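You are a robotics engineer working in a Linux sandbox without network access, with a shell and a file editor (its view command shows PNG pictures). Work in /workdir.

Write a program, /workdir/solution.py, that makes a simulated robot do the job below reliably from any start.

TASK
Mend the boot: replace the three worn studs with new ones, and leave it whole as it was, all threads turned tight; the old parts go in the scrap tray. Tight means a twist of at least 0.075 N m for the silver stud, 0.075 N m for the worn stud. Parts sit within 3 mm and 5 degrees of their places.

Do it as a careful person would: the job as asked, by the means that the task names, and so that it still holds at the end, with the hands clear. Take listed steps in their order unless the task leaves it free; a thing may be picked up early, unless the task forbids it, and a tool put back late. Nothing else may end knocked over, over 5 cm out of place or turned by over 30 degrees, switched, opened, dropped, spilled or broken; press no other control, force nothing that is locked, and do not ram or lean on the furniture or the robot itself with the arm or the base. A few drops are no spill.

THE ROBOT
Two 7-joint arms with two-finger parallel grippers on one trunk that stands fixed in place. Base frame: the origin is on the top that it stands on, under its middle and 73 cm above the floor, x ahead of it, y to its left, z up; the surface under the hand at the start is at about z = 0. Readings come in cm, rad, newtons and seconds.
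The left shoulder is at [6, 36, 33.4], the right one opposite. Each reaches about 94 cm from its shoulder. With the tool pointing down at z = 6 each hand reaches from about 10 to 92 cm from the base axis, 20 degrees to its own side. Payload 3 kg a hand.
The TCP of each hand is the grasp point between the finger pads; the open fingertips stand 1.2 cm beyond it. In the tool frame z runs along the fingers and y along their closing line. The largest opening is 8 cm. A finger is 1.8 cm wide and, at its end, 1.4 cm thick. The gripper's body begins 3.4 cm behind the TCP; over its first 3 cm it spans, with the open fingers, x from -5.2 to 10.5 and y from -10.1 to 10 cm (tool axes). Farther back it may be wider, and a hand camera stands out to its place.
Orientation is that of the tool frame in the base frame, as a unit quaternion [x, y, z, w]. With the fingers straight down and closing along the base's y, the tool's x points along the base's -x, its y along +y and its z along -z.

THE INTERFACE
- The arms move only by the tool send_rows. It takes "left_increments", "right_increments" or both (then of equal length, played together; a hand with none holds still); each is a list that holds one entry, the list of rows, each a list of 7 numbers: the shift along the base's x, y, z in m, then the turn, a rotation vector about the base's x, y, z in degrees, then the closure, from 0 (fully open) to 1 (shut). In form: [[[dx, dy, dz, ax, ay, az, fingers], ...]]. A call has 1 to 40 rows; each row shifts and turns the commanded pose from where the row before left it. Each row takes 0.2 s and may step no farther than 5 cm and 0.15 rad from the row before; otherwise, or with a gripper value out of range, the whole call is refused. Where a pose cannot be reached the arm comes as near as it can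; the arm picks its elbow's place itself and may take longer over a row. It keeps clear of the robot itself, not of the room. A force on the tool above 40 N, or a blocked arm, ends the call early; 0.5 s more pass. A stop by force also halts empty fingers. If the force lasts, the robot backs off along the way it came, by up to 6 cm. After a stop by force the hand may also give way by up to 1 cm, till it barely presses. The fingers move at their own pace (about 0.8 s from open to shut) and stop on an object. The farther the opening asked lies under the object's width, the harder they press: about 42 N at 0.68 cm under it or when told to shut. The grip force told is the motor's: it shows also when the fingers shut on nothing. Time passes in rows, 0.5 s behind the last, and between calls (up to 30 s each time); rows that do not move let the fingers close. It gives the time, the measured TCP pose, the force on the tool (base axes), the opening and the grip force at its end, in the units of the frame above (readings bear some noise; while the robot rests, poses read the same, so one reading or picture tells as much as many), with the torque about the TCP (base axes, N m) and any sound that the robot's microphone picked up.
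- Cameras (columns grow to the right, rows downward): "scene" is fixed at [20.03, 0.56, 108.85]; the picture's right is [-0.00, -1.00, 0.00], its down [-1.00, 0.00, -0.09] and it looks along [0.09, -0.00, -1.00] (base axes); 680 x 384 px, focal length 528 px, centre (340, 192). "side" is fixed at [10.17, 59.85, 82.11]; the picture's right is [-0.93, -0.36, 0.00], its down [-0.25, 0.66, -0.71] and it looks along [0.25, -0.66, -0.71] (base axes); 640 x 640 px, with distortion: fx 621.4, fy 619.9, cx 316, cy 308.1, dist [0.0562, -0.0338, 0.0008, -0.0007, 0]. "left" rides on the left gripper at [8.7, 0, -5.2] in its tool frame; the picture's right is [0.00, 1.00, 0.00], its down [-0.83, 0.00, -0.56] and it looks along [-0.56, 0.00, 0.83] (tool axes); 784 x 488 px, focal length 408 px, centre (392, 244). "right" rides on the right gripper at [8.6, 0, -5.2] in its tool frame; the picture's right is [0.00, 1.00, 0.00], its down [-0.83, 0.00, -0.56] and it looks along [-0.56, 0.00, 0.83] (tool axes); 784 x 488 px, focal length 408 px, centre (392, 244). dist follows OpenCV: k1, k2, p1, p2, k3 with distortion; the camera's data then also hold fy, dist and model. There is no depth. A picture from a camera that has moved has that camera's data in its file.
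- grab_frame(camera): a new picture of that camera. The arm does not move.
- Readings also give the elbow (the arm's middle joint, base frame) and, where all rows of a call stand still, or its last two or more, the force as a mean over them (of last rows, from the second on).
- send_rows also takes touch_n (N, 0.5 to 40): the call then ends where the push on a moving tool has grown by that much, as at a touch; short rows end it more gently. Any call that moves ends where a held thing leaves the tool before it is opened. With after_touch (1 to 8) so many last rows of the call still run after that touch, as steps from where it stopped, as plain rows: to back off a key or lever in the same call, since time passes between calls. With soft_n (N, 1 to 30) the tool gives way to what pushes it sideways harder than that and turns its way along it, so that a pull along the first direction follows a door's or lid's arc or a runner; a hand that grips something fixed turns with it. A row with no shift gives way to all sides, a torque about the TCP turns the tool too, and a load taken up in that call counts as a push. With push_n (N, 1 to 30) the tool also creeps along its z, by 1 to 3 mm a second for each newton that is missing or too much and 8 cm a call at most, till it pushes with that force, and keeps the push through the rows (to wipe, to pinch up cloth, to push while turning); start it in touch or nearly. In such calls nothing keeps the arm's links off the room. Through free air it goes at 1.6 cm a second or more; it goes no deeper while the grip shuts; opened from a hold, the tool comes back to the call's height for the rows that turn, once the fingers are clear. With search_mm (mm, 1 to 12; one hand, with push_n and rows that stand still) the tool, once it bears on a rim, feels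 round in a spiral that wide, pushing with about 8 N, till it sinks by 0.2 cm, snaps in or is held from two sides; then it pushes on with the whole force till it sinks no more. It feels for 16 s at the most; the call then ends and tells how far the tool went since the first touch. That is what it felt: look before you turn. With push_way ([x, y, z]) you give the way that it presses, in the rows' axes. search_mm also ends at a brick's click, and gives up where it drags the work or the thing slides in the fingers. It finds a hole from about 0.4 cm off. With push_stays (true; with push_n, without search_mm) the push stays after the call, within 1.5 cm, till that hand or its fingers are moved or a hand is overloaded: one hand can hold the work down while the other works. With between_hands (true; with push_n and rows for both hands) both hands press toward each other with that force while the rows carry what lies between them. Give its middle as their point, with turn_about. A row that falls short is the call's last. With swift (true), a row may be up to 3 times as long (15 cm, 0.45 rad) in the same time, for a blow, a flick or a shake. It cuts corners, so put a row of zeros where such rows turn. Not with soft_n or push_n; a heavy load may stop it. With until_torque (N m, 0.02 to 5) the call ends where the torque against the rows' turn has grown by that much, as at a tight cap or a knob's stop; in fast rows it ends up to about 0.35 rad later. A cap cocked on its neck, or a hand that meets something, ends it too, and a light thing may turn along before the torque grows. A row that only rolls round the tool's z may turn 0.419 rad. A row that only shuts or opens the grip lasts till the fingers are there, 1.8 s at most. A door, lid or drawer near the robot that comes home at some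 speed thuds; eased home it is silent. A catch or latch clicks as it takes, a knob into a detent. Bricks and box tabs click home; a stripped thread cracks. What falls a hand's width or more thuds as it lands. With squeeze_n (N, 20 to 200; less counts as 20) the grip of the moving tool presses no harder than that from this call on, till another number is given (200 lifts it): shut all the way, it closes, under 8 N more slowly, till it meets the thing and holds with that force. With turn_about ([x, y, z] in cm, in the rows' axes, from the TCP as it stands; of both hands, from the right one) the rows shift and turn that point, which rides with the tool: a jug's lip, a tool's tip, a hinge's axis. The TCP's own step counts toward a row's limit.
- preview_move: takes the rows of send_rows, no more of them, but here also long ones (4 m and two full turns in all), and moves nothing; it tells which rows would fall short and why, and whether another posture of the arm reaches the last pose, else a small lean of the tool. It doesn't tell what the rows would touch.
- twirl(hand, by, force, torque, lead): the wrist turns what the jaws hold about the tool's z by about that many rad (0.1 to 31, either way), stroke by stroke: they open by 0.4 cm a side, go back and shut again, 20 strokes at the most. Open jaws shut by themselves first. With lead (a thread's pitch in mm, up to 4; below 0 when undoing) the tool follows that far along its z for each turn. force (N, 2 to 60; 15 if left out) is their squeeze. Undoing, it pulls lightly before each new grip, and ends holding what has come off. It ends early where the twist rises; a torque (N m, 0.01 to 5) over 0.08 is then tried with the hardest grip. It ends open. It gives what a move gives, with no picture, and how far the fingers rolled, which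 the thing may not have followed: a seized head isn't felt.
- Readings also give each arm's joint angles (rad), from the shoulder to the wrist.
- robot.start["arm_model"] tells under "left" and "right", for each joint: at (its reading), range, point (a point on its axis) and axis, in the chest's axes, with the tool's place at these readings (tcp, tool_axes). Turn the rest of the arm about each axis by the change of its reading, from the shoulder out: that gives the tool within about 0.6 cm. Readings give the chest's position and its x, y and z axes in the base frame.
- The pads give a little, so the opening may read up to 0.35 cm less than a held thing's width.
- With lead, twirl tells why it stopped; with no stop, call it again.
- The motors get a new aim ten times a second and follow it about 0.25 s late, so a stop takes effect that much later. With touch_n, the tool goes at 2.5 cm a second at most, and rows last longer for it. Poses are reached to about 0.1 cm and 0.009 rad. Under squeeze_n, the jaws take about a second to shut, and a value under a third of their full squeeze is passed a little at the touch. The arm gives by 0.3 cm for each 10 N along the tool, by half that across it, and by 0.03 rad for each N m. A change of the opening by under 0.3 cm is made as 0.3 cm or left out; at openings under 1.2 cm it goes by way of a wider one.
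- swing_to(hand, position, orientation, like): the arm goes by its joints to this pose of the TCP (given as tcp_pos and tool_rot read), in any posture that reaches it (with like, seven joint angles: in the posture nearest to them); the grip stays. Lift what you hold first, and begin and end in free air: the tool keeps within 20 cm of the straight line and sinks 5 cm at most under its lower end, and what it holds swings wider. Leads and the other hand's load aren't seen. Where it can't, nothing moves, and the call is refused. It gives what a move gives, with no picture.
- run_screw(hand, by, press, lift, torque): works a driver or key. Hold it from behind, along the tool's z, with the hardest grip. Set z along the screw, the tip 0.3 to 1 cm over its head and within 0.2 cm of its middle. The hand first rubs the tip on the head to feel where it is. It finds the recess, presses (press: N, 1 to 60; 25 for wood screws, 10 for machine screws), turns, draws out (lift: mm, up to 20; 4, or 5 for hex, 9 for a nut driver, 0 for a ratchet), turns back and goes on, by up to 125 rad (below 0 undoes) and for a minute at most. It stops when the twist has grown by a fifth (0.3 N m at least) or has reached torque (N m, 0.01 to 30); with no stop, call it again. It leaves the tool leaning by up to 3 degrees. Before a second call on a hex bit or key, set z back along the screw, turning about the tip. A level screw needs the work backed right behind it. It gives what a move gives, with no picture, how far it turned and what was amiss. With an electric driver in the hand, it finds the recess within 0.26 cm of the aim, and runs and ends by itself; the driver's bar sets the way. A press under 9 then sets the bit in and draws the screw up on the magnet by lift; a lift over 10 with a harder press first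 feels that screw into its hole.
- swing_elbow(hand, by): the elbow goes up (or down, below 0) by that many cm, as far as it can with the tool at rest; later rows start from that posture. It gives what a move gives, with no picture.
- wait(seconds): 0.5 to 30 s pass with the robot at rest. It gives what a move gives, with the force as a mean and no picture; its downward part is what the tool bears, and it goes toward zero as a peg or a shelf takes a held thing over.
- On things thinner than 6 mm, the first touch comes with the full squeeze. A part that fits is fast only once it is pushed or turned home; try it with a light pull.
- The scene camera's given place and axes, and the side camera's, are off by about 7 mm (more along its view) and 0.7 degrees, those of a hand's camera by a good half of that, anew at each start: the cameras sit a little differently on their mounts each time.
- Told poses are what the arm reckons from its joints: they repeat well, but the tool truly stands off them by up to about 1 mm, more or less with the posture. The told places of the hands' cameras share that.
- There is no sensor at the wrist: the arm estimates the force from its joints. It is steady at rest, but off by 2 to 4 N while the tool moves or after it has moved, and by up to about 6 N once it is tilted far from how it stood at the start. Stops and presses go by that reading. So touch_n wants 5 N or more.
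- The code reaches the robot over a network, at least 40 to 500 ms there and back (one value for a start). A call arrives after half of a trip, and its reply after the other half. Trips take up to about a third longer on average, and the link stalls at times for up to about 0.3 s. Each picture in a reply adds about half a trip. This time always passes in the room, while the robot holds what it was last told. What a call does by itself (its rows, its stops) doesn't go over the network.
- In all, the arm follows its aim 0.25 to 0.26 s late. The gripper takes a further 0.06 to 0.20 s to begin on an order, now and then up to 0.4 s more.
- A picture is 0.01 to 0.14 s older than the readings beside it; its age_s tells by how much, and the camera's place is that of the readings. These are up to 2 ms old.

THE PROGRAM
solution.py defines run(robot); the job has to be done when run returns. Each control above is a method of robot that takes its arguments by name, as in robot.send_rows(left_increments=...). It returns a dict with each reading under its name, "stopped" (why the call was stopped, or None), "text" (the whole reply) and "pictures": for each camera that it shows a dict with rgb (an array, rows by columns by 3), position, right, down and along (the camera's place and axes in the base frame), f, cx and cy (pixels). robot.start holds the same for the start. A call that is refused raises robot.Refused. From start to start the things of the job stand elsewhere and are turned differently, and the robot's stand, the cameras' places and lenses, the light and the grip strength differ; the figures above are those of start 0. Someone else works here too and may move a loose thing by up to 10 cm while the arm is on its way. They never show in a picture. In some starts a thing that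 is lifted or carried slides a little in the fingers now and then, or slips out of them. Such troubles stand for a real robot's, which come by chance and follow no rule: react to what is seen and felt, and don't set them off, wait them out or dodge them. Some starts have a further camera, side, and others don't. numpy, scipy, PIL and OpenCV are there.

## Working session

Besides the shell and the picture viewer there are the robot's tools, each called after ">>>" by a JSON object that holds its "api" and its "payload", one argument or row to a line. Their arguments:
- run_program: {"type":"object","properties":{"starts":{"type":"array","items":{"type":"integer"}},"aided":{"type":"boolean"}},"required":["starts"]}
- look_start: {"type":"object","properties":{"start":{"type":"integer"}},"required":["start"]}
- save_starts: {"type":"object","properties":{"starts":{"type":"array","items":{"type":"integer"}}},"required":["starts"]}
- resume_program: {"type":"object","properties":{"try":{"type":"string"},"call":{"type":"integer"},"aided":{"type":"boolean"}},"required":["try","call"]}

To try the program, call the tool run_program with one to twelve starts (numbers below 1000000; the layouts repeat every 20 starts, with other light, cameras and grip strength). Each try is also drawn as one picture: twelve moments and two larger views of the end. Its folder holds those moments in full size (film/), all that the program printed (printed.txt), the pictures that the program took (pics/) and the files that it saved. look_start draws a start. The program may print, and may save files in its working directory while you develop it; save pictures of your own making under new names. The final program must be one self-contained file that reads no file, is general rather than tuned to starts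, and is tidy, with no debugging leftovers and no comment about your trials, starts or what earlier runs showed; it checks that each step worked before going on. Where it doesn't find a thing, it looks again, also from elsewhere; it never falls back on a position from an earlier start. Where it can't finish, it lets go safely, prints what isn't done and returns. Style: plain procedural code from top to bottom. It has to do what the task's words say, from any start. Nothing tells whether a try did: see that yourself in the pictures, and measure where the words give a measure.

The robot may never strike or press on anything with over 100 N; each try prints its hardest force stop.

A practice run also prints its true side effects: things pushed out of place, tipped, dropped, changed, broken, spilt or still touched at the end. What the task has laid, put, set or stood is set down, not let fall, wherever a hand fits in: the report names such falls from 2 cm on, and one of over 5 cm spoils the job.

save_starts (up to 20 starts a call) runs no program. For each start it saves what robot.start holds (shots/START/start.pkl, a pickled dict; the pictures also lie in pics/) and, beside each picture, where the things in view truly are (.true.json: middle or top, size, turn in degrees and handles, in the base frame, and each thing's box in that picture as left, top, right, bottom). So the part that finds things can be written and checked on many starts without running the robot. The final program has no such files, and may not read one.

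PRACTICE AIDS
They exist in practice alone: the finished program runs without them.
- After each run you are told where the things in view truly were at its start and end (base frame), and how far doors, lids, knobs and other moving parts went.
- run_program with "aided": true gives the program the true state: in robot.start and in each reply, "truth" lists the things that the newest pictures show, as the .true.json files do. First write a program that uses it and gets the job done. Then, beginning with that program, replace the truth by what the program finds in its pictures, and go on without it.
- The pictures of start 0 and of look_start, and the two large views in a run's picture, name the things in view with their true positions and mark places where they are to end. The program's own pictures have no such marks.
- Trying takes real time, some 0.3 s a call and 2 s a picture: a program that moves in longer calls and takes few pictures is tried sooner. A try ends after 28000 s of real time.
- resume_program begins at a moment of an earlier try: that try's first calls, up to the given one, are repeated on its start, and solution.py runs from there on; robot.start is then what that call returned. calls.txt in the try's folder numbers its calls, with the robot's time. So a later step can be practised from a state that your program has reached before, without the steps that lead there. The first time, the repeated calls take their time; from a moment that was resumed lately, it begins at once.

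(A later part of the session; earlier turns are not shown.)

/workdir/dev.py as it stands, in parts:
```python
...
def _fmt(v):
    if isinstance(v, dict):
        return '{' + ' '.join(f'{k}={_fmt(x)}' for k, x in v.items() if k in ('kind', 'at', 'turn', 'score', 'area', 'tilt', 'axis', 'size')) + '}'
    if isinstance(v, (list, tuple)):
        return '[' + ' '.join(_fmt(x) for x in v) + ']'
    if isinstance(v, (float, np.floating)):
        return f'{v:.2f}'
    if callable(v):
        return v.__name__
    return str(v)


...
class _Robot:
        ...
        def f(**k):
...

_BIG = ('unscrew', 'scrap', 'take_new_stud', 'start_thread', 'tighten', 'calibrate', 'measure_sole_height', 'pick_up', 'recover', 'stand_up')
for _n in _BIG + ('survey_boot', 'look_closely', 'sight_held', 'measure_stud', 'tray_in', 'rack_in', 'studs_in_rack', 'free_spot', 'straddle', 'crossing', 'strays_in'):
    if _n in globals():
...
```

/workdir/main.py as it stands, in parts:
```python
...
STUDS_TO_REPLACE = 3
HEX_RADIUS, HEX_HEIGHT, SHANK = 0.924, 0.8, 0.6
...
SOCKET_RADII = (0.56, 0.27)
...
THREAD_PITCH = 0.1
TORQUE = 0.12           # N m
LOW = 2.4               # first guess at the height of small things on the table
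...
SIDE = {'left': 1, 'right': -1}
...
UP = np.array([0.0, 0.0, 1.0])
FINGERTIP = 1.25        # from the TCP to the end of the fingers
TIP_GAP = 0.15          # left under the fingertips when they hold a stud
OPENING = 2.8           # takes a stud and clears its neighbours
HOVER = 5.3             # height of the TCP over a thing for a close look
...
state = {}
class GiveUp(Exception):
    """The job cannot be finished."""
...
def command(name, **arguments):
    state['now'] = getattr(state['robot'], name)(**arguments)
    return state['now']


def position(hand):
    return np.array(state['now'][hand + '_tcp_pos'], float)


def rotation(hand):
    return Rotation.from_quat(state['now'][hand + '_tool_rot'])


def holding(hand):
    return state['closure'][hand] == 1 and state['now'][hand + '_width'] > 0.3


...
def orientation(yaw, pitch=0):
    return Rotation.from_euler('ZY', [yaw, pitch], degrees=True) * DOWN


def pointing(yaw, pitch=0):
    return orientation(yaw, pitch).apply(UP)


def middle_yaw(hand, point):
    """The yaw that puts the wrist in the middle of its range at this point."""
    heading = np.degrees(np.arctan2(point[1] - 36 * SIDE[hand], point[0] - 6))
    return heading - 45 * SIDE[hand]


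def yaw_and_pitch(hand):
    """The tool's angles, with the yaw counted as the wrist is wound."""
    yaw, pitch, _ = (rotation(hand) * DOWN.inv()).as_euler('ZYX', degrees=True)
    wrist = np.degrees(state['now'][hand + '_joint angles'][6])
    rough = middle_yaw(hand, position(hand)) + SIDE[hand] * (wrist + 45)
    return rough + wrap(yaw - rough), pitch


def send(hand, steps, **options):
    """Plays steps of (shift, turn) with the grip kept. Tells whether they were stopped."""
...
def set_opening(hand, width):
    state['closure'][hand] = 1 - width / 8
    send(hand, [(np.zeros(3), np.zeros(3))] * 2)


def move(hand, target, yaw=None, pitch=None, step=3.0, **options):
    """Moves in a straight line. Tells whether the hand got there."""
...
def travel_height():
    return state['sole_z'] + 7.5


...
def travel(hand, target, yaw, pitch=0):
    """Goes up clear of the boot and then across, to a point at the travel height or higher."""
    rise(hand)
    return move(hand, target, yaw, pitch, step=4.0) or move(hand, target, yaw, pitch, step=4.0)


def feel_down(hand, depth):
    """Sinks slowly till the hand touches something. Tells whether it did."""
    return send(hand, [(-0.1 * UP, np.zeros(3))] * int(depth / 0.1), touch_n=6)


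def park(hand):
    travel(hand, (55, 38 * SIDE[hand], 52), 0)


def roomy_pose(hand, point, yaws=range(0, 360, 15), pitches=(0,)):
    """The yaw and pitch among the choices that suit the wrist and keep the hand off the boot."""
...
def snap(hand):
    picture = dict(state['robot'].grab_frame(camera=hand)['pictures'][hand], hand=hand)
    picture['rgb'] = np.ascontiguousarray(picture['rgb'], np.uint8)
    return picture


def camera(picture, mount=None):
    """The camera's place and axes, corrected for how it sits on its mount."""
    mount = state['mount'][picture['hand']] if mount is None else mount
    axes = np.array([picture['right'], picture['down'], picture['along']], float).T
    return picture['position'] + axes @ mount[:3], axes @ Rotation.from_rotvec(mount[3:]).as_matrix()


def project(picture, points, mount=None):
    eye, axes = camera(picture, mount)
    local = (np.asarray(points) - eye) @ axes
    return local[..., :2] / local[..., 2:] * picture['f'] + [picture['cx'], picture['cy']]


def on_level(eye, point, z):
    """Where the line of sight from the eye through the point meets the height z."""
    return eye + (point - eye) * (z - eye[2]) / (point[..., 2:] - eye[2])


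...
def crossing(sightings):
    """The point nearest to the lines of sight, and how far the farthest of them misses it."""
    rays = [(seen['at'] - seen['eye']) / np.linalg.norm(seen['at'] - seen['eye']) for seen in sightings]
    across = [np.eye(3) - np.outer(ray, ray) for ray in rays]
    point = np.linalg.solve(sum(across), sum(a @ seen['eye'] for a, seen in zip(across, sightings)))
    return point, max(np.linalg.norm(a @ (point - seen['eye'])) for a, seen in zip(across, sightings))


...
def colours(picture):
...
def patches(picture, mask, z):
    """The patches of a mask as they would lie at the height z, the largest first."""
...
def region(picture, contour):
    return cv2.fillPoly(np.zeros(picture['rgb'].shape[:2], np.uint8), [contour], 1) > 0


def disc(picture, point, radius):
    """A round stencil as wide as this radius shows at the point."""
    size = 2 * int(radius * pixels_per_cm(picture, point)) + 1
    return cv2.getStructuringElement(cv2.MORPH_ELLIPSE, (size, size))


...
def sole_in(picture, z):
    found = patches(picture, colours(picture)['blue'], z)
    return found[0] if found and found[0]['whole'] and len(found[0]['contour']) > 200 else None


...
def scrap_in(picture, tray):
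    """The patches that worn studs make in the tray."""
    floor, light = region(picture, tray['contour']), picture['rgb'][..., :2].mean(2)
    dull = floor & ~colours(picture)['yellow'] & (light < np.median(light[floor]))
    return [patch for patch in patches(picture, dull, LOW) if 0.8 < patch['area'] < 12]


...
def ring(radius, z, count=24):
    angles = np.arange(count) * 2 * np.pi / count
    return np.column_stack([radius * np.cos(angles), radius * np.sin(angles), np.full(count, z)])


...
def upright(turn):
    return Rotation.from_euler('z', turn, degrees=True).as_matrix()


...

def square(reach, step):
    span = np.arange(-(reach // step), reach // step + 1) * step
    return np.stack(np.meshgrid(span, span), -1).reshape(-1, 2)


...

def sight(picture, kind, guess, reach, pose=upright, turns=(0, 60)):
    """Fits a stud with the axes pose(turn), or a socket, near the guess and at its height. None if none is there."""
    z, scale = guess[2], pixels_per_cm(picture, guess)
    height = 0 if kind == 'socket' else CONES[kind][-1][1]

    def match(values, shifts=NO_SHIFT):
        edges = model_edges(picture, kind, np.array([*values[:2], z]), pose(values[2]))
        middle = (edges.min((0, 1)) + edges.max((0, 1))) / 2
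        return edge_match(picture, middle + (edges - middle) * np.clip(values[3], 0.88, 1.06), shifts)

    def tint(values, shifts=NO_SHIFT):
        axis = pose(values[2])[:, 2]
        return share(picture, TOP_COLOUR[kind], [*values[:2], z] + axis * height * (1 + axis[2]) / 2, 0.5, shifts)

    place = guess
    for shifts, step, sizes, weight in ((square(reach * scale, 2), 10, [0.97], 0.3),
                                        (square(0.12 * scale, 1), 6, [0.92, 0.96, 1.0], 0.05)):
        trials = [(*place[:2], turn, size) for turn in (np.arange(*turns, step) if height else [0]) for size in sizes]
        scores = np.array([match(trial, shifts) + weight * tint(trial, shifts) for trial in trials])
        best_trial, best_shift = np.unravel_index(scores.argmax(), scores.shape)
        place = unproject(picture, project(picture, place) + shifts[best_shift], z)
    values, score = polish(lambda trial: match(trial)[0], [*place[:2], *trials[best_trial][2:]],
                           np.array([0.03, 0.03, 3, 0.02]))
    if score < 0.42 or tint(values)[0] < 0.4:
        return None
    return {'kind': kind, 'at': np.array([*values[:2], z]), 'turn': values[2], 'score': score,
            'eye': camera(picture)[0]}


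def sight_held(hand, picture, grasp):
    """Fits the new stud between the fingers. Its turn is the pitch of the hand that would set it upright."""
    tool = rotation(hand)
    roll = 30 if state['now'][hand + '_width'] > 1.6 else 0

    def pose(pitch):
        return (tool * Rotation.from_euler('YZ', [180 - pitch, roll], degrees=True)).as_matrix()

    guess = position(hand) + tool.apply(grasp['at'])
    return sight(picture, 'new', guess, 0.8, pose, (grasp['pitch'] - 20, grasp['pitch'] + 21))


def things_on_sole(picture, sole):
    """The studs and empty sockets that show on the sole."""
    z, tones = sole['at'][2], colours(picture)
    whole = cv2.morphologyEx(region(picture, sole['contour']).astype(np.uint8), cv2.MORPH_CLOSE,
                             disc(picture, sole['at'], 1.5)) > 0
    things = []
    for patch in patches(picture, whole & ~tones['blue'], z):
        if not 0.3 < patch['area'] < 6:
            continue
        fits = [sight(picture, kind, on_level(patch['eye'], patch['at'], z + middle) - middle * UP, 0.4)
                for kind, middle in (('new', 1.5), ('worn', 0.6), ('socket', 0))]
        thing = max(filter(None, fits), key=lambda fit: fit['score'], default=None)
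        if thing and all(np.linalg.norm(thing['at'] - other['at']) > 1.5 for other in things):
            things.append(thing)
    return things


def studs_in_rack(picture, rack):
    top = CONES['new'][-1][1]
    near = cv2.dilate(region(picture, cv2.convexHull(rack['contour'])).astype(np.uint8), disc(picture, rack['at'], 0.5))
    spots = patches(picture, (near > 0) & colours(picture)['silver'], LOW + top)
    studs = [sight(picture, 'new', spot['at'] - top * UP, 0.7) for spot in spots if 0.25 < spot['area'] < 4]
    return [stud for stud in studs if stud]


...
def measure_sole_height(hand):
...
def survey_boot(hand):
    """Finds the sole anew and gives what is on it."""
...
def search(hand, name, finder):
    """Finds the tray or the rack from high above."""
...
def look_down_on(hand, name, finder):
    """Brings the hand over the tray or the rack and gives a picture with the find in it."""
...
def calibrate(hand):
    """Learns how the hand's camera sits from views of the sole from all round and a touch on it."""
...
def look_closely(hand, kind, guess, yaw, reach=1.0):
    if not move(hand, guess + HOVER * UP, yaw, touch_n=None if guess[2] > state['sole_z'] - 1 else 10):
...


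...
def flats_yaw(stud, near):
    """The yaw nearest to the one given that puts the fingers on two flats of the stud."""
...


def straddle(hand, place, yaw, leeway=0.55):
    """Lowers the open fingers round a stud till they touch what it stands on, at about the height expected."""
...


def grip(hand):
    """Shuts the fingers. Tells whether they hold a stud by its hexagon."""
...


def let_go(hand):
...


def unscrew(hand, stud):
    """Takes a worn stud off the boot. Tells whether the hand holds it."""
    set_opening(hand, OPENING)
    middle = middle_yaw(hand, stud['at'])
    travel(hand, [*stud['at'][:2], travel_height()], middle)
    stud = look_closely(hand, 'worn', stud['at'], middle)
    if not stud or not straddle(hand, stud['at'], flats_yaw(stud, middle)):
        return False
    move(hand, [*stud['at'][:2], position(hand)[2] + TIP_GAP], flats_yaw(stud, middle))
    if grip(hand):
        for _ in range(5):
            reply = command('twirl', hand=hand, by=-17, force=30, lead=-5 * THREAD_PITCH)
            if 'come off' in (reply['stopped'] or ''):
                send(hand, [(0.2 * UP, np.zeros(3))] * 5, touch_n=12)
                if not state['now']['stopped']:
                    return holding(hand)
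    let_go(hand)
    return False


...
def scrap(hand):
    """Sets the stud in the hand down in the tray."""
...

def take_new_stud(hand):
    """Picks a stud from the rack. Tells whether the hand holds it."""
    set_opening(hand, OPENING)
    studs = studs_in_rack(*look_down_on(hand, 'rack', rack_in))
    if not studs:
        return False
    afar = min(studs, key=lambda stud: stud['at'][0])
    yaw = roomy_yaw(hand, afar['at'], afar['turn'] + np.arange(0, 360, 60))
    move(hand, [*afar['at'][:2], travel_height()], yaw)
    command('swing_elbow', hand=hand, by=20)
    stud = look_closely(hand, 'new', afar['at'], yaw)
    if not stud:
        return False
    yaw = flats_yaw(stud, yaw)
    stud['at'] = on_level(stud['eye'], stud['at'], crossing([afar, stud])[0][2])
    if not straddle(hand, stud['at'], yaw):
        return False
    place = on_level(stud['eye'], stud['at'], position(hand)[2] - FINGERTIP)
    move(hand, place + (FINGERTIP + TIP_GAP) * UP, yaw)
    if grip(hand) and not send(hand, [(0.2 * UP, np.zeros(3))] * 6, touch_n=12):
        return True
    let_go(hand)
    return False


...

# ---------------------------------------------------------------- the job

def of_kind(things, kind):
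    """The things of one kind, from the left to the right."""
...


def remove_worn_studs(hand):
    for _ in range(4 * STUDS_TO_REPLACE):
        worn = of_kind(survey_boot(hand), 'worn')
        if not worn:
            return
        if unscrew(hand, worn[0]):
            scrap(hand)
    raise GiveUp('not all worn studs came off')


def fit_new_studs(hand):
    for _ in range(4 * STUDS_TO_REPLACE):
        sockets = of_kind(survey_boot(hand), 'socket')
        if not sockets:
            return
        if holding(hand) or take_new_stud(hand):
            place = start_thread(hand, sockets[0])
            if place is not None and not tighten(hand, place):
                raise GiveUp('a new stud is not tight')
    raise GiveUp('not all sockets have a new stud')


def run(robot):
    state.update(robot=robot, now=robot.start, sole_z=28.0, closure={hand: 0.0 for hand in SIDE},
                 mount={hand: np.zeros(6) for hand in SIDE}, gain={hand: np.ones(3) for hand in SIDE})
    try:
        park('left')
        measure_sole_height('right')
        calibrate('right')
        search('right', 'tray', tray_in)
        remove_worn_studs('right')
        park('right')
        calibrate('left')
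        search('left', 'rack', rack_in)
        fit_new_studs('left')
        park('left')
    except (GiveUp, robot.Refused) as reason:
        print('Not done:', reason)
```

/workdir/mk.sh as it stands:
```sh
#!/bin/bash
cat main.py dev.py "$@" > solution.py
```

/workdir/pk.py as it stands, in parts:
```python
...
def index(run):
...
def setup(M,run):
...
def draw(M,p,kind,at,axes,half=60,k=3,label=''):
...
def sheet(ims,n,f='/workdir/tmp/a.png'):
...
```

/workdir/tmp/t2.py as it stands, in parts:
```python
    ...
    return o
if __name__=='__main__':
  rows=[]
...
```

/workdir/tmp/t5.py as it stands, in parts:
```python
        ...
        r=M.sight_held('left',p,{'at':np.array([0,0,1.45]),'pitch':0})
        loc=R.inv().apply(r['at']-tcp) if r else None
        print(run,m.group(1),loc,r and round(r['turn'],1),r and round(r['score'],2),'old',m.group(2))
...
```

View /workdir/tmp/a.png

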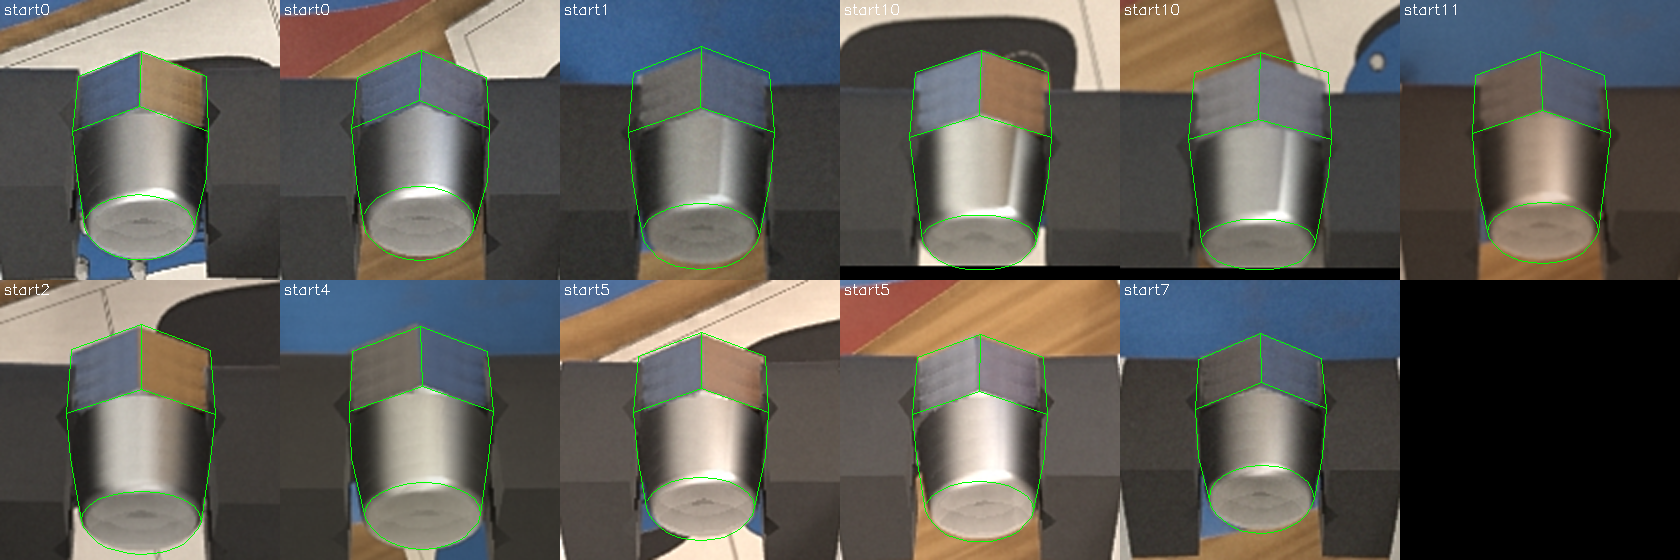

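```bash
cd /workdir && python3 - <<'EOF'
s=open('main.py').read()
def rep(a,b,n=1):
    global s
    assert s.count(a)==n,(a,s.count(a))
    s=s.replace(a,b)
def between(a,b,new):
    global s
    i=s.index(a); j=s.index(b,i) if b else len(s)
    s=s[:i]+new+s[j:]
rep("pose=upright, turns=(0, 60)):","pose=upright, turns=(0, 60), sizes=(0.88, 1.06)):")
rep("np.clip(values[3], 0.88, 1.06)","np.clip(values[3], *sizes)")
rep("for shifts, step, sizes, weight in","for shifts, step, factors, weight in")
rep("else [0]) for size in sizes]","else [0]) for size in factors]")
rep("(grasp['pitch'] - 20, grasp['pitch'] + 21))","(grasp['pitch'] - 20, grasp['pitch'] + 21), (1, 1))")

between("def take_new_stud(","# ---------------------------------------------------------------- the job",'''def take_from_rack(hand):
    """Picks a new stud from the rack. Gives how the hand holds it, or None."""
    set_opening(hand, OPENING)
    studs = studs_in_rack(*look_down_on(hand, 'rack', rack_in))
    if not studs:
        return None
    stud = afar = min(studs, key=lambda stud: stud['at'][0])
    for _ in range(3):
        yaw, _ = roomy_pose(hand, stud['at'], stud['turn'] + np.arange(0, 360, 60))
        travel(hand, [*stud['at'][:2], travel_height()], yaw)
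        command('swing_elbow', hand=hand, by=20)
        stud = look_closely(hand, 'new', stud['at'], yaw)
        if not stud:
            return None
        if abs(flats_yaw(stud, yaw) - yaw) < 12:
            break
    yaw = flats_yaw(stud, yaw)
    stud['at'] = on_level(stud['eye'], stud['at'], np.clip(crossing([afar, stud])[0][2], LOW - 1, LOW + 1))
    if not straddle(hand, stud['at'], yaw):
        return None
    place = on_level(stud['eye'], stud['at'], position(hand)[2] - FINGERTIP)
    move(hand, place + (FINGERTIP + TIP_GAP) * UP, yaw)
    if grip(hand) and comes_away(hand):
        return {'at': (FINGERTIP + TIP_GAP) * UP, 'pitch': 0}
    let_go(hand)
    return None


def set_on_socket(hand, socket, grasp, yaw, pitch):
    """Lowers the held stud till its tip rests on the socket. Gives the way from the TCP to the tip, or None."""
    eye, offset = orientation(yaw, pitch).apply([grasp['eye'], grasp['at']])
    for _ in range(2):
        move(hand, socket + (SHANK + 0.7) * UP - offset, yaw, pitch, touch_n=10)
        if not feel_down(hand, 1.7):
            return None
        offset = on_level(eye, offset, socket[2] + SHANK - position(hand)[2])
        if np.linalg.norm((position(hand) + offset - socket)[:2]) < 0.15:
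            break
    return offset - SHANK * UP


def thread_takes(hand, tip):
    """Turns the stud a little under a light push, and tries it with a light pull."""
    send(hand, [(np.zeros(3), -6 * UP)] * 5, push_n=5, push_way=[0, 0, -1], turn_about=tip.tolist())
    send(hand, [(0.05 * UP, np.zeros(3))] * 3)
    return send(hand, [(0.05 * UP, np.zeros(3))] * 12, touch_n=5) and holding(hand)


def start_thread(hand, socket, grasp):
    """Sets the stud in the hand on a socket and turns it till the thread takes. Gives its place, or None."""
    pitch = grasp['pitch']
    yaw, _ = roomy_pose(hand, socket['at'] + 2 * UP, pitches=[pitch])
    travel(hand, socket['at'] + 4 * UP - 3.5 * pointing(yaw, pitch), yaw, pitch)
    for attempt in range(4):
        if not (holding(hand) and move(hand, socket['at'] - HOVER * pointing(yaw, pitch), yaw, pitch)):
            return None
        picture = snap(hand)
        socket = sight(picture, 'socket', socket['at'], 1.0)
        if not socket:
            return None
        grasp.update(sight_held(hand, picture, grasp))
        if abs(grasp['pitch'] - pitch) > (4 if attempt else 9):
            pitch = grasp['pitch']
        tip = set_on_socket(hand, socket['at'], grasp, yaw, pitch)
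        if tip is not None and holding(hand) and thread_takes(hand, tip):
            set_opening(hand, OPENING)
            return socket['at'] + (SHANK - 0.05) * UP
        move(hand, position(hand) + 2 * UP)
    return None


def measure_stud(hand, guess):
    """Finds a silver stud on the boot, and its height, from two sides."""
    middle = middle_yaw(hand, guess)
    side = 1 if yaw_and_pitch(hand)[0] > middle else -1
    move(hand, [*position(hand)[:2], max(position(hand)[2], guess[2] + HOVER)])
    views = [look_closely(hand, 'new', guess, middle + turn * side) for turn in (70, -70)]
    if not all(views):
        return None
    place, miss = crossing(views)
    return dict(views[1], at=place) if miss < 0.15 else None


def tighten(hand, place):
    """Screws a stud home, and notes its place once it is seated and stands the torque without turning."""
    for _ in range(7):
        stud = measure_stud(hand, place)
        if not stud:
            return
        place = stud['at']
        gap = max(place[2] - state['sole_z'], 0)
        level = np.array([*place[:2], state['sole_z'] + gap + FINGERTIP + TIP_GAP + 0.05])
        yaw = flats_yaw(stud, middle_yaw(hand, place))
        if not (move(hand, level + 2.5 * UP, yaw) and move(hand, level, yaw, touch_n=10) and grip(hand)):
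            let_go(hand)
            continue
        turn = min(17, 2 * np.pi * gap / THREAD_PITCH + 6)
        reply = command('twirl', hand=hand, by=turn, force=25, torque=TORQUE, lead=10 * THREAD_PITCH)
        set_opening(hand, OPENING)
        if 'torque' in (reply['stopped'] or '') and gap < 0.12 and abs(reply['fingers rolled']) < 0.3:
            state['tight'].append(place)
            return


''')
between("def sight_held(","def things_on_sole",'''def sight_held(hand, picture, grasp):
    """Finds, in tool axes, the eye and the new stud between the fingers, and the pitch that sets it upright."""
    tcp, tool = position(hand), rotation(hand)
    roll = 30 if state['now'][hand + '_width'] > 1.6 else 0

    def pose(pitch):
        return (tool * Rotation.from_euler('YZ', [180 - pitch, roll], degrees=True)).as_matrix()

    found = {'eye': tool.inv().apply(camera(picture)[0] - tcp)}
    stud = sight(picture, 'new', tcp + tool.apply(grasp['at']), 0.8, pose, grasp['pitch'] + np.array([-20, 21]), (1, 1))
    if stud:
        found.update(at=tool.inv().apply(stud['at'] - tcp) * [1, 0, 1], pitch=stud['turn'])
    return found


''')
rep('''def unscrew(hand, stud):''','''def comes_away(hand):
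    """Lifts what the fingers hold a little. Tells whether it came along freely."""
    return not send(hand, [(0.2 * UP, np.zeros(3))] * 6, touch_n=12) and holding(hand)


def unscrew(hand, stud):''')
rep('''            if 'come off' in (reply['stopped'] or ''):
                send(hand, [(0.2 * UP, np.zeros(3))] * 5, touch_n=12)
                if not state['now']['stopped']:
                    return holding(hand)
''','''            if 'come off' in (reply['stopped'] or '') and comes_away(hand):
                return True
''')
between("def remove_worn_studs(",None,'''def remove_worn_studs(hand):
    calibrate(hand)
    search(hand, 'tray', tray_in)
    for _ in range(4 * STUDS_TO_REPLACE):
        worn = of_kind(survey_boot(hand), 'worn')
        if not worn and len(scrap_in(*look_down_on(hand, 'tray', tray_in))) >= STUDS_TO_REPLACE:
            return
        if not worn:
            raise GiveUp('a worn stud is lost')
        if unscrew(hand, worn[0]):
            scrap(hand)
    raise GiveUp('not all worn studs came off')


def fit_new_studs(hand):
    calibrate(hand)
    search(hand, 'rack', rack_in)
    grasp = None
    for _ in range(4 * STUDS_TO_REPLACE):
        sockets = of_kind(survey_boot(hand), 'socket')
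        if not sockets:
            return
        if not holding(hand):
            grasp = take_from_rack(hand)
        place = start_thread(hand, sockets[0], grasp) if grasp else None
        if place is not None:
            tighten(hand, place)
    raise GiveUp('not all sockets have a new stud')


def check_studs(hand):
    for _ in range(4):
        untried = [stud for stud in of_kind(survey_boot(hand), 'new')
                   if all(np.linalg.norm(stud['at'] - place) > 1.5 for place in state['tight'])]
        if not untried:
            return
        set_opening(hand, OPENING)
        for stud in untried:
            travel(hand, [*stud['at'][:2], travel_height()], middle_yaw(hand, stud['at']))
            tighten(hand, stud['at'])
    raise GiveUp('not every stud is seated and tight')


def run(robot):
    state.update(robot=robot, now=robot.start, sole_z=28.0, tight=[], closure={hand: 0.0 for hand in SIDE},
                 mount={hand: np.zeros(6) for hand in SIDE}, gain={hand: np.ones(3) for hand in SIDE})
    try:
        park('left')
        measure_sole_height('right')
        remove_worn_studs('right')
        park('right')
        fit_new_studs('left')
        check_studs('left')
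        park('left')
    except (GiveUp, robot.Refused) as reason:
        print('Not done:', reason)
''')
open('main.py','w').write(s)
d=open('dev.py').read()
d=d.replace("'take_new_stud'","'take_from_rack', 'check_studs', 'grab', 'lay_down', 'take_lying', 'pick_up_stray'").replace("'strays_in'):","'strays_in', 'roomy_pose', 'scrap_in', 'set_on_socket', 'thread_takes'):").replace("'axis', 'size')","'axis', 'size', 'pitch')")
open('dev.py','w').write(d)
EOF
sed -i "s/loc=R.inv().apply(r\['at'\]-tcp) if r else None/loc=r.get('at'); r=dict(at=tcp+R.apply(loc),turn=r['pitch'],score=0) if loc is not None else None/" tmp/t5.py; python3 tmp/t5.py 009 | grep old | cut -c1-120; python3 tmp/t3.py; ./mk.sh
```

```text
009_start0 164 [-0.14  0.    1.45] -0.8 0 old {at=[-0.14  0.07  1.45] tilt=0.74 score=0.64}
009_start0 228 [-0.    0.    1.45] -0.8 0 old {at=[-0.03  0.06  1.45] tilt=0.21 score=0.55}
009_start0 294 [0.09 0.   1.45] -2.6 0 old {at=[0.09 0.06 1.45] tilt=2.35 score=0.55}
009_start1 159 [ 0.01 -0.    1.45] -1.8 0 old {at=[ 0.   -0.01  1.45] tilt=1.53 score=0.53}
009_start1 222 [ 0.11 -0.    1.45] -1.1 0 old {at=[ 0.08 -0.05  1.45] tilt=0.09 score=0.46}
009_start1 285 [ 0.04 -0.    1.45] -0.5 0 old {at=[ 0.1  -0.01  1.45] tilt=4.59 score=0.52}
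009_start10 166 [0.12 0.   1.45] -4.9 0 old {at=[0.05 0.01 1.45] tilt=1.72 score=0.56}
009_start10 228 [-0.07 -0.    1.45] -4.9 0 old {at=[-0.15 -0.03  1.45] tilt=1.53 score=0.47}
009_start10 292 [-0.    0.    1.45] -4.0 0 old {at=[-0.03  0.01  1.45] tilt=3.07 score=0.45}
009_start11 160 [0.05 0.   1.45] -2.3 0 old {at=[0.02 0.04 1.45] tilt=1.76 score=0.58}
009_start11 226 [0.09 0.   1.45] -2.2 0 old {at=[0.09 0.04 1.45] tilt=2.49 score=0.51}
009_start11 291 [0.08 0.   1.45] -2.9 0 old {at=[0.07 0.02 1.45] tilt=3.01 score=0.55}
009_start2 155 [ 0.13 -0.    1.45] -3.0 0 old {at=[ 0.15 -0.03  1.45] tilt=4.32 score=0.57}
009_start4 168 [-0.03  0.    1.45] -2.2 0 old {at=[-0.07  0.02  1.45] tilt=-0.42 score=0.63}
009_start4 228 [-0.19  0.    1.45] -1.6 0 old {at=[-0.21  0.06  1.45] tilt=0.53 score=0.57}
009_start4 291 [-0.16  0.    1.45] -3.0 0 old {at=[-0.2   0.03  1.45] tilt=0.73 score=0.54}
009_start5 159 [0.06 0.   1.45] -3.0 0 old {at=[-0.01  0.04  1.45] tilt=0.27 score=0.58}
009_start5 223 [0.13 0.   1.45] -2.8 0 old {at=[0.13 0.01 1.45] tilt=3.09 score=0.51}
009_start5 289 [-0.03  0.    1.45] -2.6 0 old {at=[-0.04  0.04  1.45] tilt=2.95 score=0.52}
009_start7 154 [-0.03 -0.    1.45] -3.1 0 old {at=[-0.09 -0.02  1.45] tilt=1.55 score=0.56}
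009_start7 217 [-0.07 -0.    1.45] -2.4 0 old {at=[-0.1  -0.04  1.45] tilt=1.28 score=0.57}
009_start7 283 [ 0.01 -0.    1.45] -1.3 0 old {at=[ 0.06 -0.09  1.45] tilt=3.18 score=0.49}
0 330(0.59) 330(0.58) 330(0.61) 330(0.60) 330(0.59) 321(0.58) 312(0.59) 303(0.60) 303(0.63) 303(0.62) 303(0.63) 402(0.62) 501(0.62) 600(0.61)
1 330(0.62) 330(0.57) 330(0.62) 330(0.60) 330(0.60) 321(0.61) 312(0.61) 303(0.61) 303(0.61) 303(0.58) 303(0.61) 204(0.61) 402(0.61) 402(0.62) 501(0.61) 600(0.62)
2 330(0.62) 330(0.62) 330(0.64) 330(0.64) 330(0.63) 321(0.64) 312(0.64) 303(0.64) 303(0.63) 303(0.61) 303(0.60)
3 330(0.58) 330(0.58) 330(0.61) 330(0.61) 330(0.60) 321(0.61) 312(0.61) 303(0.60) 303(0.59) 303(0.57) - 303(0.62) 303(0.58)
4 330(0.60) 330(0.60) 330(0.62) 330(0.63) 330(0.63) 321(0.62) 312(0.61) 303(0.64) 303(0.61) 303(0.64) 303(0.64) 402(0.63) 501(0.63) 600(0.63)
5 330(0.58) 330(0.55) 330(0.61) 330(0.61) 330(0.62) 321(0.60) 312(0.62) 303(0.61) 303(0.61) 303(0.61) 303(0.62) 402(0.62) 501(0.61) 600(0.60)
6 330(0.58) 330(0.57) 330(0.61) 330(0.61) 330(0.60) 321(0.61) 312(0.59) 303(0.61) 303(0.62) 303(0.60) 303(0.62) 303(0.62) 303(0.61) 303(0.61) 303(0.62) 303(0.61) 303(0.62) 303(0.62) 303(0.61) 303(0.61) 303(0.62) 303(0.62)
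7 330(0.60) 330(0.59) 330(0.64) 330(0.64) 330(0.65) 321(0.62) 312(0.63) 303(0.63) 303(0.64) 303(0.63) 303(0.64) 402(0.64) 501(0.64) 600(0.63)
8 330(0.61) 330(0.60) 330(0.65) 330(0.65) 330(0.62) 321(0.64) 312(0.66) 303(0.65) 303(0.61) 303(0.59) 303(0.60) 303(0.58) 303(0.58) 303(0.59) 303(0.57) - 303(0.61) 303(0.58)
9 330(0.56) 330(0.57) 330(0.60) 330(0.59) 330(0.61) 321(0.61) 312(0.60) 303(0.62) 303(0.59) 303(0.57) 303(0.58) - 303(0.62) 303(0.56)
10 330(0.61) 330(0.59) 330(0.59) 330(0.60) 330(0.59) 321(0.56) 312(0.59) 303(0.60) 204(0.60) 303(0.59) 303(0.58) 303(0.60) 402(0.60) 402(0.57) 501(0.60) 600(0.59)
11 330(0.56) 330(0.56) 330(0.61) 330(0.60) 330(0.61) 321(0.61) 312(0.60) 303(0.61) 303(0.60) 303(0.59) 303(0.60) 402(0.59) 501(0.60) 600(0.58)
```

```bash
cd /workdir && cat > tmp/t6.py <<'EOF'
# offline: margins between kinds in surveys
import sys; sys.path.insert(0,'/workdir')
import main as M, numpy as np, cv2, pk,re,collections,glob
from multiprocessing import Pool
np.set_printoptions(suppress=True,precision=2,linewidth=220)
def one(run):
    idx=pk.setup(M,run); rows=[]
    for n in idx:
        p=pk.get(run,n)
        if p['position'][2]<42: continue
        so=M.sole_in(p,16.7)
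        if not so or not 130<so['area']<320: continue
        z=16.7; tones=M.colours(p)
        whole = cv2.morphologyEx(M.region(p, so['contour']).astype(np.uint8), cv2.MORPH_CLOSE, M.disc(p, so['at'], 1.5)) > 0
        for patch in M.patches(p, whole & ~tones['blue'], z):
            if not 0.3<patch['area']<6: continue
            fits=[M.sight(p,k,M.on_level(patch['eye'],patch['at'],z+m)-m*M.UP,0.4) for k,m in (('new',1.5),('worn',0.6),('socket',0))]
            c=M.project(p,patch['at']).round().astype(int)
            im=cv2.copyMakeBorder(p['rgb'][:,:,::-1],30,30,30,30,0)[c[1]+5:c[1]+55,c[0]+5:c[0]+55]
            rows.append((run,n,round(patch['area'],1),[round(f['score'],2) if f else 0 for f in fits],im))
    return rows
if __name__=='__main__':
    runs=[d.split('/')[1] for a in sys.argv[1:] for d in sorted(glob.glob(f'runs/{a}_start*'))]
    rows=sum(Pool(8).map(one,runs),[])
    mg=lambda r: np.diff(sorted(r[3])[-2:])[0]
    rows.sort(key=mg); ims=[]
    for r in rows[:36]:
        print(r[:4]); im=cv2.resize(r[4],None,fx=3,fy=3,interpolation=cv2.INTER_CUBIC); cv2.putText(im,' '.join(str(int(x*100)) for x in r[3]),(2,12),0,0.45,(255,255,255)); ims.append(im)
    pk.sheet(ims,9); print(len(rows))
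    for k in range(3): print(k,np.percentile([r[2] for r in rows if np.argmax(r[3])==k and max(r[3])>0],[0,1,5,50,95,99,100]))
EOF
nproc; time python3 tmp/t6.py 009 010
```

```text
2
('009_start11', 7, 0.7, [0, 0, 0])
('009_start9', 139, 3.2, [0, 0, 0])
('009_start9', 141, 3.6, [0, 0, 0])
('009_start0', 210, 1.4, [np.float64(0.62), 0, np.float64(0.61)])
('009_start0', 335, 1.4, [np.float64(0.61), 0, np.float64(0.6)])
('009_start1', 141, 1.5, [np.float64(0.62), 0, np.float64(0.63)])
('009_start2', 29, 1.4, [np.float64(0.63), 0, np.float64(0.62)])
('009_start8', 5, 1.6, [np.float64(0.6), 0, np.float64(0.59)])
('009_start9', 125, 1.5, [np.float64(0.62), 0, np.float64(0.61)])
('010_start14', 47, 1.5, [np.float64(0.62), 0, np.float64(0.61)])
('009_start1', 119, 1.5, [np.float64(0.64), 0, np.float64(0.62)])
('009_start1', 139, 1.5, [np.float64(0.63), 0, np.float64(0.61)])
('009_start10', 123, 1.5, [np.float64(0.59), 0, np.float64(0.61)])
('009_start10', 271, 1.5, [np.float64(0.6), 0, np.float64(0.58)])
('009_start2', 61, 1.4, [np.float64(0.64), 0, np.float64(0.62)])
('009_start3', 26, 1.3, [np.float64(0.62), 0, np.float64(0.6)])
('009_start1', 329, 1.6, [np.float64(0.65), 0, np.float64(0.62)])
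('009_start2', 29, 1.5, [np.float64(0.65), 0, np.float64(0.62)])
('010_start13', 28, 1.5, [np.float64(0.65), 0, np.float64(0.62)])
('010_start13', 85, 1.5, [np.float64(0.65), 0, np.float64(0.62)])
('010_start14', 8, 1.5, [np.float64(0.64), 0, np.float64(0.61)])
('009_start2', 5, 1.5, [np.float64(0.64), 0, np.float64(0.6)])
('009_start2', 11, 1.5, [np.float64(0.64), 0, np.float64(0.6)])
('009_start2', 118, 1.4, [np.float64(0.66), 0, np.float64(0.62)])
('009_start8', 117, 1.4, [np.float64(0.67), 0, np.float64(0.63)])
('010_start10', 8, 1.5, [np.float64(0.61), 0, np.float64(0.57)])
('010_start13', 9, 1.5, [np.float64(0.65), 0, np.float64(0.61)])
('010_start13', 47, 1.6, [np.float64(0.65), 0, np.float64(0.61)])
('009_start2', 7, 1.5, [np.float64(0.64), 0, np.float64(0.59)])
('009_start2', 61, 1.5, [np.float64(0.65), 0, np.float64(0.6)])
('009_start8', 22, 1.4, [np.float64(0.67), 0, np.float64(0.62)])
('009_start8', 86, 1.4, [np.float64(0.66), 0, np.float64(0.61)])
('010_start13', 6, 1.6, [np.float64(0.66), 0, np.float64(0.61)])
('010_start13', 87, 1.5, [np.float64(0.68), 0, np.float64(0.62)])
('009_start8', 7, 1.4, [np.float64(0.67), 0, np.float64(0.6)])
('009_start9', 133, 1.5, [np.float64(0.67), 0, np.float64(0.6)])
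1429
0 [1.   1.3  1.3  1.5  1.9  2.14 2.5 ]
1 [2.2 2.2 2.3 2.4 2.7 2.9 3.1]
2 [0.8 0.8 0.9 0.9 1.2 1.2 1.5]
real	3m7.836s
user	5m59.058s
sys	0m9.798s
```

View /workdir/tmp/a.png

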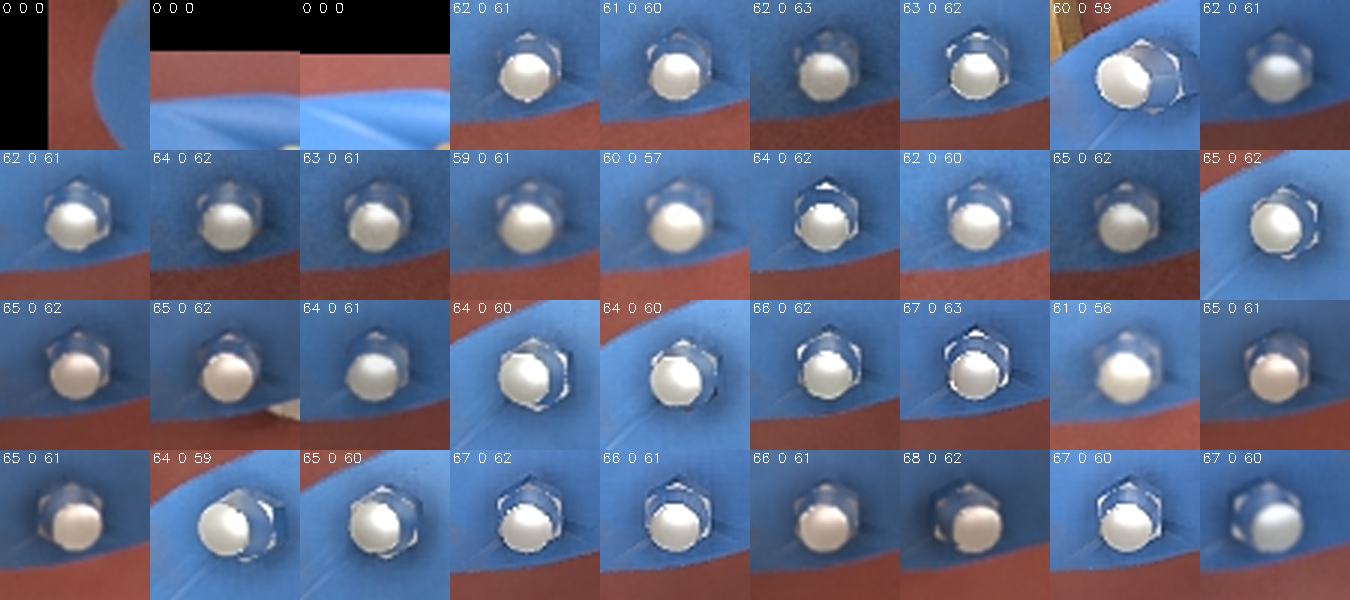

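```bash
cd /workdir && python3 - <<'EOF'
s=open('main.py').read()
s=s.replace('''def square(reach, step):''','''def hollowness(picture, place):
    """How much brighter a socket's rim shows at this place than its hole."""
    rim, hole = (cv2.remap(picture['rgb'], project(picture, place + ring(radius, 0))[None].astype(np.float32),
                           None, cv2.INTER_LINEAR) for radius in (np.mean(SOCKET_RADII), 0.1))
    return rim[..., :2].mean() / (hole[..., :2].mean() + 1)


def square(reach, step):''')
open('main.py','w').write(s)
EOF
cat > tmp/t7.py <<'EOF'
import sys; sys.path.insert(0,'/workdir')
import main as M, numpy as np, cv2, pk,re,collections,glob
np.set_printoptions(suppress=True,precision=2,linewidth=220)
res=collections.defaultdict(list); ims=[]
for s in range(12):
    run=f'009_start{s}'; idx=pk.setup(M,run)
    log=open(f'runs/{run}/log.txt').read()
    held=[int(x) for x in re.findall(r'#(\d+)\s+= sight_held',log)]
    socks=[np.array(x.split(),float) for x in re.findall(r'>> start_thread \[left \{kind=socket at=\[([^]]*)\]',log)]
    for n,g in zip(held,socks):
        p=pk.get(run,n); r=M.sight(p,'socket',g,1.0); res['close'].append(M.hollowness(p,r['at']))
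    for n in idx:
        p=pk.get(run,n)
        if p['position'][2]<42: continue
        so=M.sole_in(p,16.7)
        if not so or not 130<so['area']<320: continue
        z=16.7; tones=M.colours(p)
        whole = cv2.morphologyEx(M.region(p, so['contour']).astype(np.uint8), cv2.MORPH_CLOSE, M.disc(p, so['at'], 1.5)) > 0
        for patch in M.patches(p, whole & ~tones['blue'], z):
            if not 0.3<patch['area']<6: continue
            r=M.sight(p,'socket',patch['at'],0.4)
            if r:
                d=r['at'][:2]-so['at'][:2]
                true=min(np.linalg.norm(d-x) for x in ((2.15,9.7),(-2.9,-2.9),(2.9,-8.7)))<1.2 and patch['area']<1.55 and r['score']>0.66
                res[true].append(M.hollowness(p,r['at']))
                if true and len(res[true])%14==0: ims.append(pk.draw(M,p,'socket',r['at'],np.zeros((3,3)),half=25,k=3))
for k,v in res.items(): print(k,len(v),np.percentile(v,[0,1,5,50,95,99,100]))
EOF
python3 tmp/t7.py
```

```text
close 22 [2.65 2.68 2.81 3.72 4.58 4.71 4.74]
False 229 [0.76 0.79 0.83 0.87 1.07 1.28 1.35]
True 271 [1.04 1.06 1.11 2.25 3.45 4.25 4.68]
```

```bash
cd /workdir && sed -i "s/if true and len(res\[true\])%14==0: ims.append(pk.draw(M,p,'socket',r\['at'\],np.zeros((3,3)),half=25,k=3))/if res[true][-1]>1.0: c=M.project(p,r['at']).round().astype(int); ims.append((res[true][-1],cv2.resize(p['rgb'][c[1]-20:c[1]+20,c[0]-20:c[0]+20,::-1],(120,120),interpolation=cv2.INTER_CUBIC)))/" tmp/t7.py && cat >> tmp/t7.py <<'EOF'
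ims.sort(key=lambda x:x[0]); ims=[x for x in ims if x[0]>1.08][:60]
for h,im in ims: cv2.putText(im,f'{h:.2f}',(2,12),0,0.45,(255,255,255))
pk.sheet([x[1] for x in ims],12)
EOF
python3 tmp/t7.py
```

```text
close 22 [2.65 2.68 2.81 3.72 4.58 4.71 4.74]
False 229 [0.76 0.79 0.83 0.87 1.07 1.28 1.35]
True 271 [1.04 1.06 1.11 2.25 3.45 4.25 4.68]
```

View /workdir/tmp/a.png

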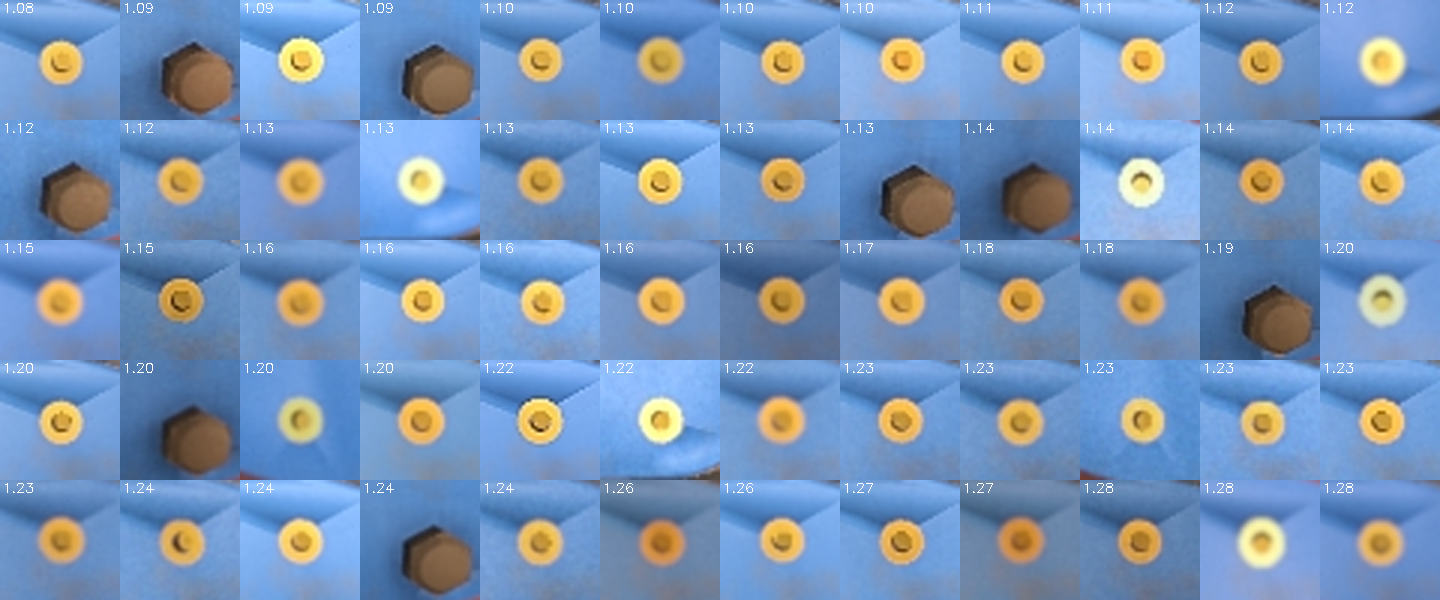

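```bash
cd /workdir && python3 - <<'EOF'
s=open('main.py').read()
i=s.index('def hollowness'); j=s.index('def square(')
open('main.py','w').write(s[:i]+s[j:])
EOF
cat > tmp/t7.py <<'EOF'
import sys; sys.path.insert(0,'/workdir')
import main as M, numpy as np, cv2, pk,re,collections,glob
np.set_printoptions(suppress=True,precision=2,linewidth=220)
def br(p,at):
    px=M.project(p,at+np.vstack([M.ring(0.5,0),M.ring(0.35,0)]))[None].astype(np.float32)
    v=cv2.remap(cv2.GaussianBlur(p['rgb'].astype(np.float32),(0,0),1.0),px,None,cv2.INTER_LINEAR)[0]*M.state['gain'][p['hand']]
    return np.percentile(v[:,2]/v[:,0],40)
rows=[];close=[]
for s in range(12):
    run=f'009_start{s}'; idx=pk.setup(M,run)
    log=open(f'runs/{run}/log.txt').read()
    held=[int(x) for x in re.findall(r'#(\d+)\s+= sight_held',log)]
    socks=[np.array(x.split(),float) for x in re.findall(r'>> start_thread \[left \{kind=socket at=\[([^]]*)\]',log)]
    for n,g in zip(held,socks):
        p=pk.get(run,n); r=M.sight(p,'socket',g,1.0); close.append(br(p,r['at']))
    for n in idx:
        p=pk.get(run,n)
        if p['position'][2]<42: continue
        so=M.sole_in(p,16.7)
        if not so or not 130<so['area']<320: continue
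        z=16.7; tones=M.colours(p)
        whole = cv2.morphologyEx(M.region(p, so['contour']).astype(np.uint8), cv2.MORPH_CLOSE, M.disc(p, so['at'], 1.5)) > 0
        for patch in M.patches(p, whole & ~tones['blue'], z):
            if not 0.3<patch['area']<2.15: continue
            r=M.sight(p,'socket',patch['at'],0.4)
            if r:
                q=M.sight(p,'new',M.on_level(patch['eye'],patch['at'],z+1.5)-1.5*M.UP,0.4)
                rows.append((br(p,r['at']),r['score'],q['score'] if q else 0,patch['area']))
rows=np.array(sorted(rows)); print(np.sort(close)); print(np.histogram(rows[:,0],np.arange(0.2,1,0.04)))
print(rows[(rows[:,0]>0.62)&(rows[:,0]<0.84)])
print(np.percentile(rows[rows[:,0]<0.75,1],[0,5,50]),np.percentile(rows[rows[:,0]>0.8,1],[50,95,100]))
EOF
python3 tmp/t7.py
```

```text
[0.29 0.31 0.31 0.31 0.32 0.32 0.32 0.33 0.33 0.33 0.33 0.34 0.34 0.34 0.34 0.35 0.35 0.35 0.35 0.35 0.35 0.38]
(array([ 0,  0,  0,  0, 12, 42, 31, 38, 70, 47, 19,  8,  2,  1,  0,  1,  0, 18,  7]), array([0.2 , 0.24, 0.28, 0.32, 0.36, 0.4 , 0.44, 0.48, 0.52, 0.56, 0.6 , 0.64, 0.68, 0.72, 0.76, 0.8 , 0.84, 0.88, 0.92, 0.96]))
[[0.63 0.76 0.   0.86]
 [0.63 0.78 0.   0.9 ]
 [0.63 0.74 0.   0.97]
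 [0.63 0.73 0.47 1.04]
 [0.63 0.76 0.   0.85]
 [0.64 0.73 0.   0.93]
 [0.64 0.74 0.   0.86]
 [0.64 0.71 0.   1.23]
 [0.64 0.76 0.   0.86]
 [0.65 0.75 0.   0.94]
 [0.65 0.74 0.   0.9 ]
 [0.65 0.74 0.   0.9 ]
 [0.66 0.72 0.   0.9 ]
 [0.66 0.74 0.   0.91]
 [0.68 0.73 0.   0.92]
 [0.69 0.69 0.46 1.14]
 [0.73 0.69 0.   1.19]
 [0.82 0.7  0.   1.09]]
[0.69 0.72 0.77] [0.61 0.63 0.7 ]
```

```bash
cd /workdir && python3 - <<'EOF'
s=open('main.py').read()
a="        thing = max(filter(None, fits), key=lambda fit: fit['score'], default=None)\n"
assert a in s
s=s.replace(a,"""        # The round top of a stud can pass for a socket, so a socket has to fit clearly better.
        thing = max(filter(None, fits), key=lambda fit: fit['score'] - 0.1 * (fit['kind'] == 'socket'), default=None)
""")
open('main.py','w').write(s)
EOF
./mk.sh; python3 -m pyflakes main.py 2>&1 | head
```

```text
python3.13: No module named pyflakes
```

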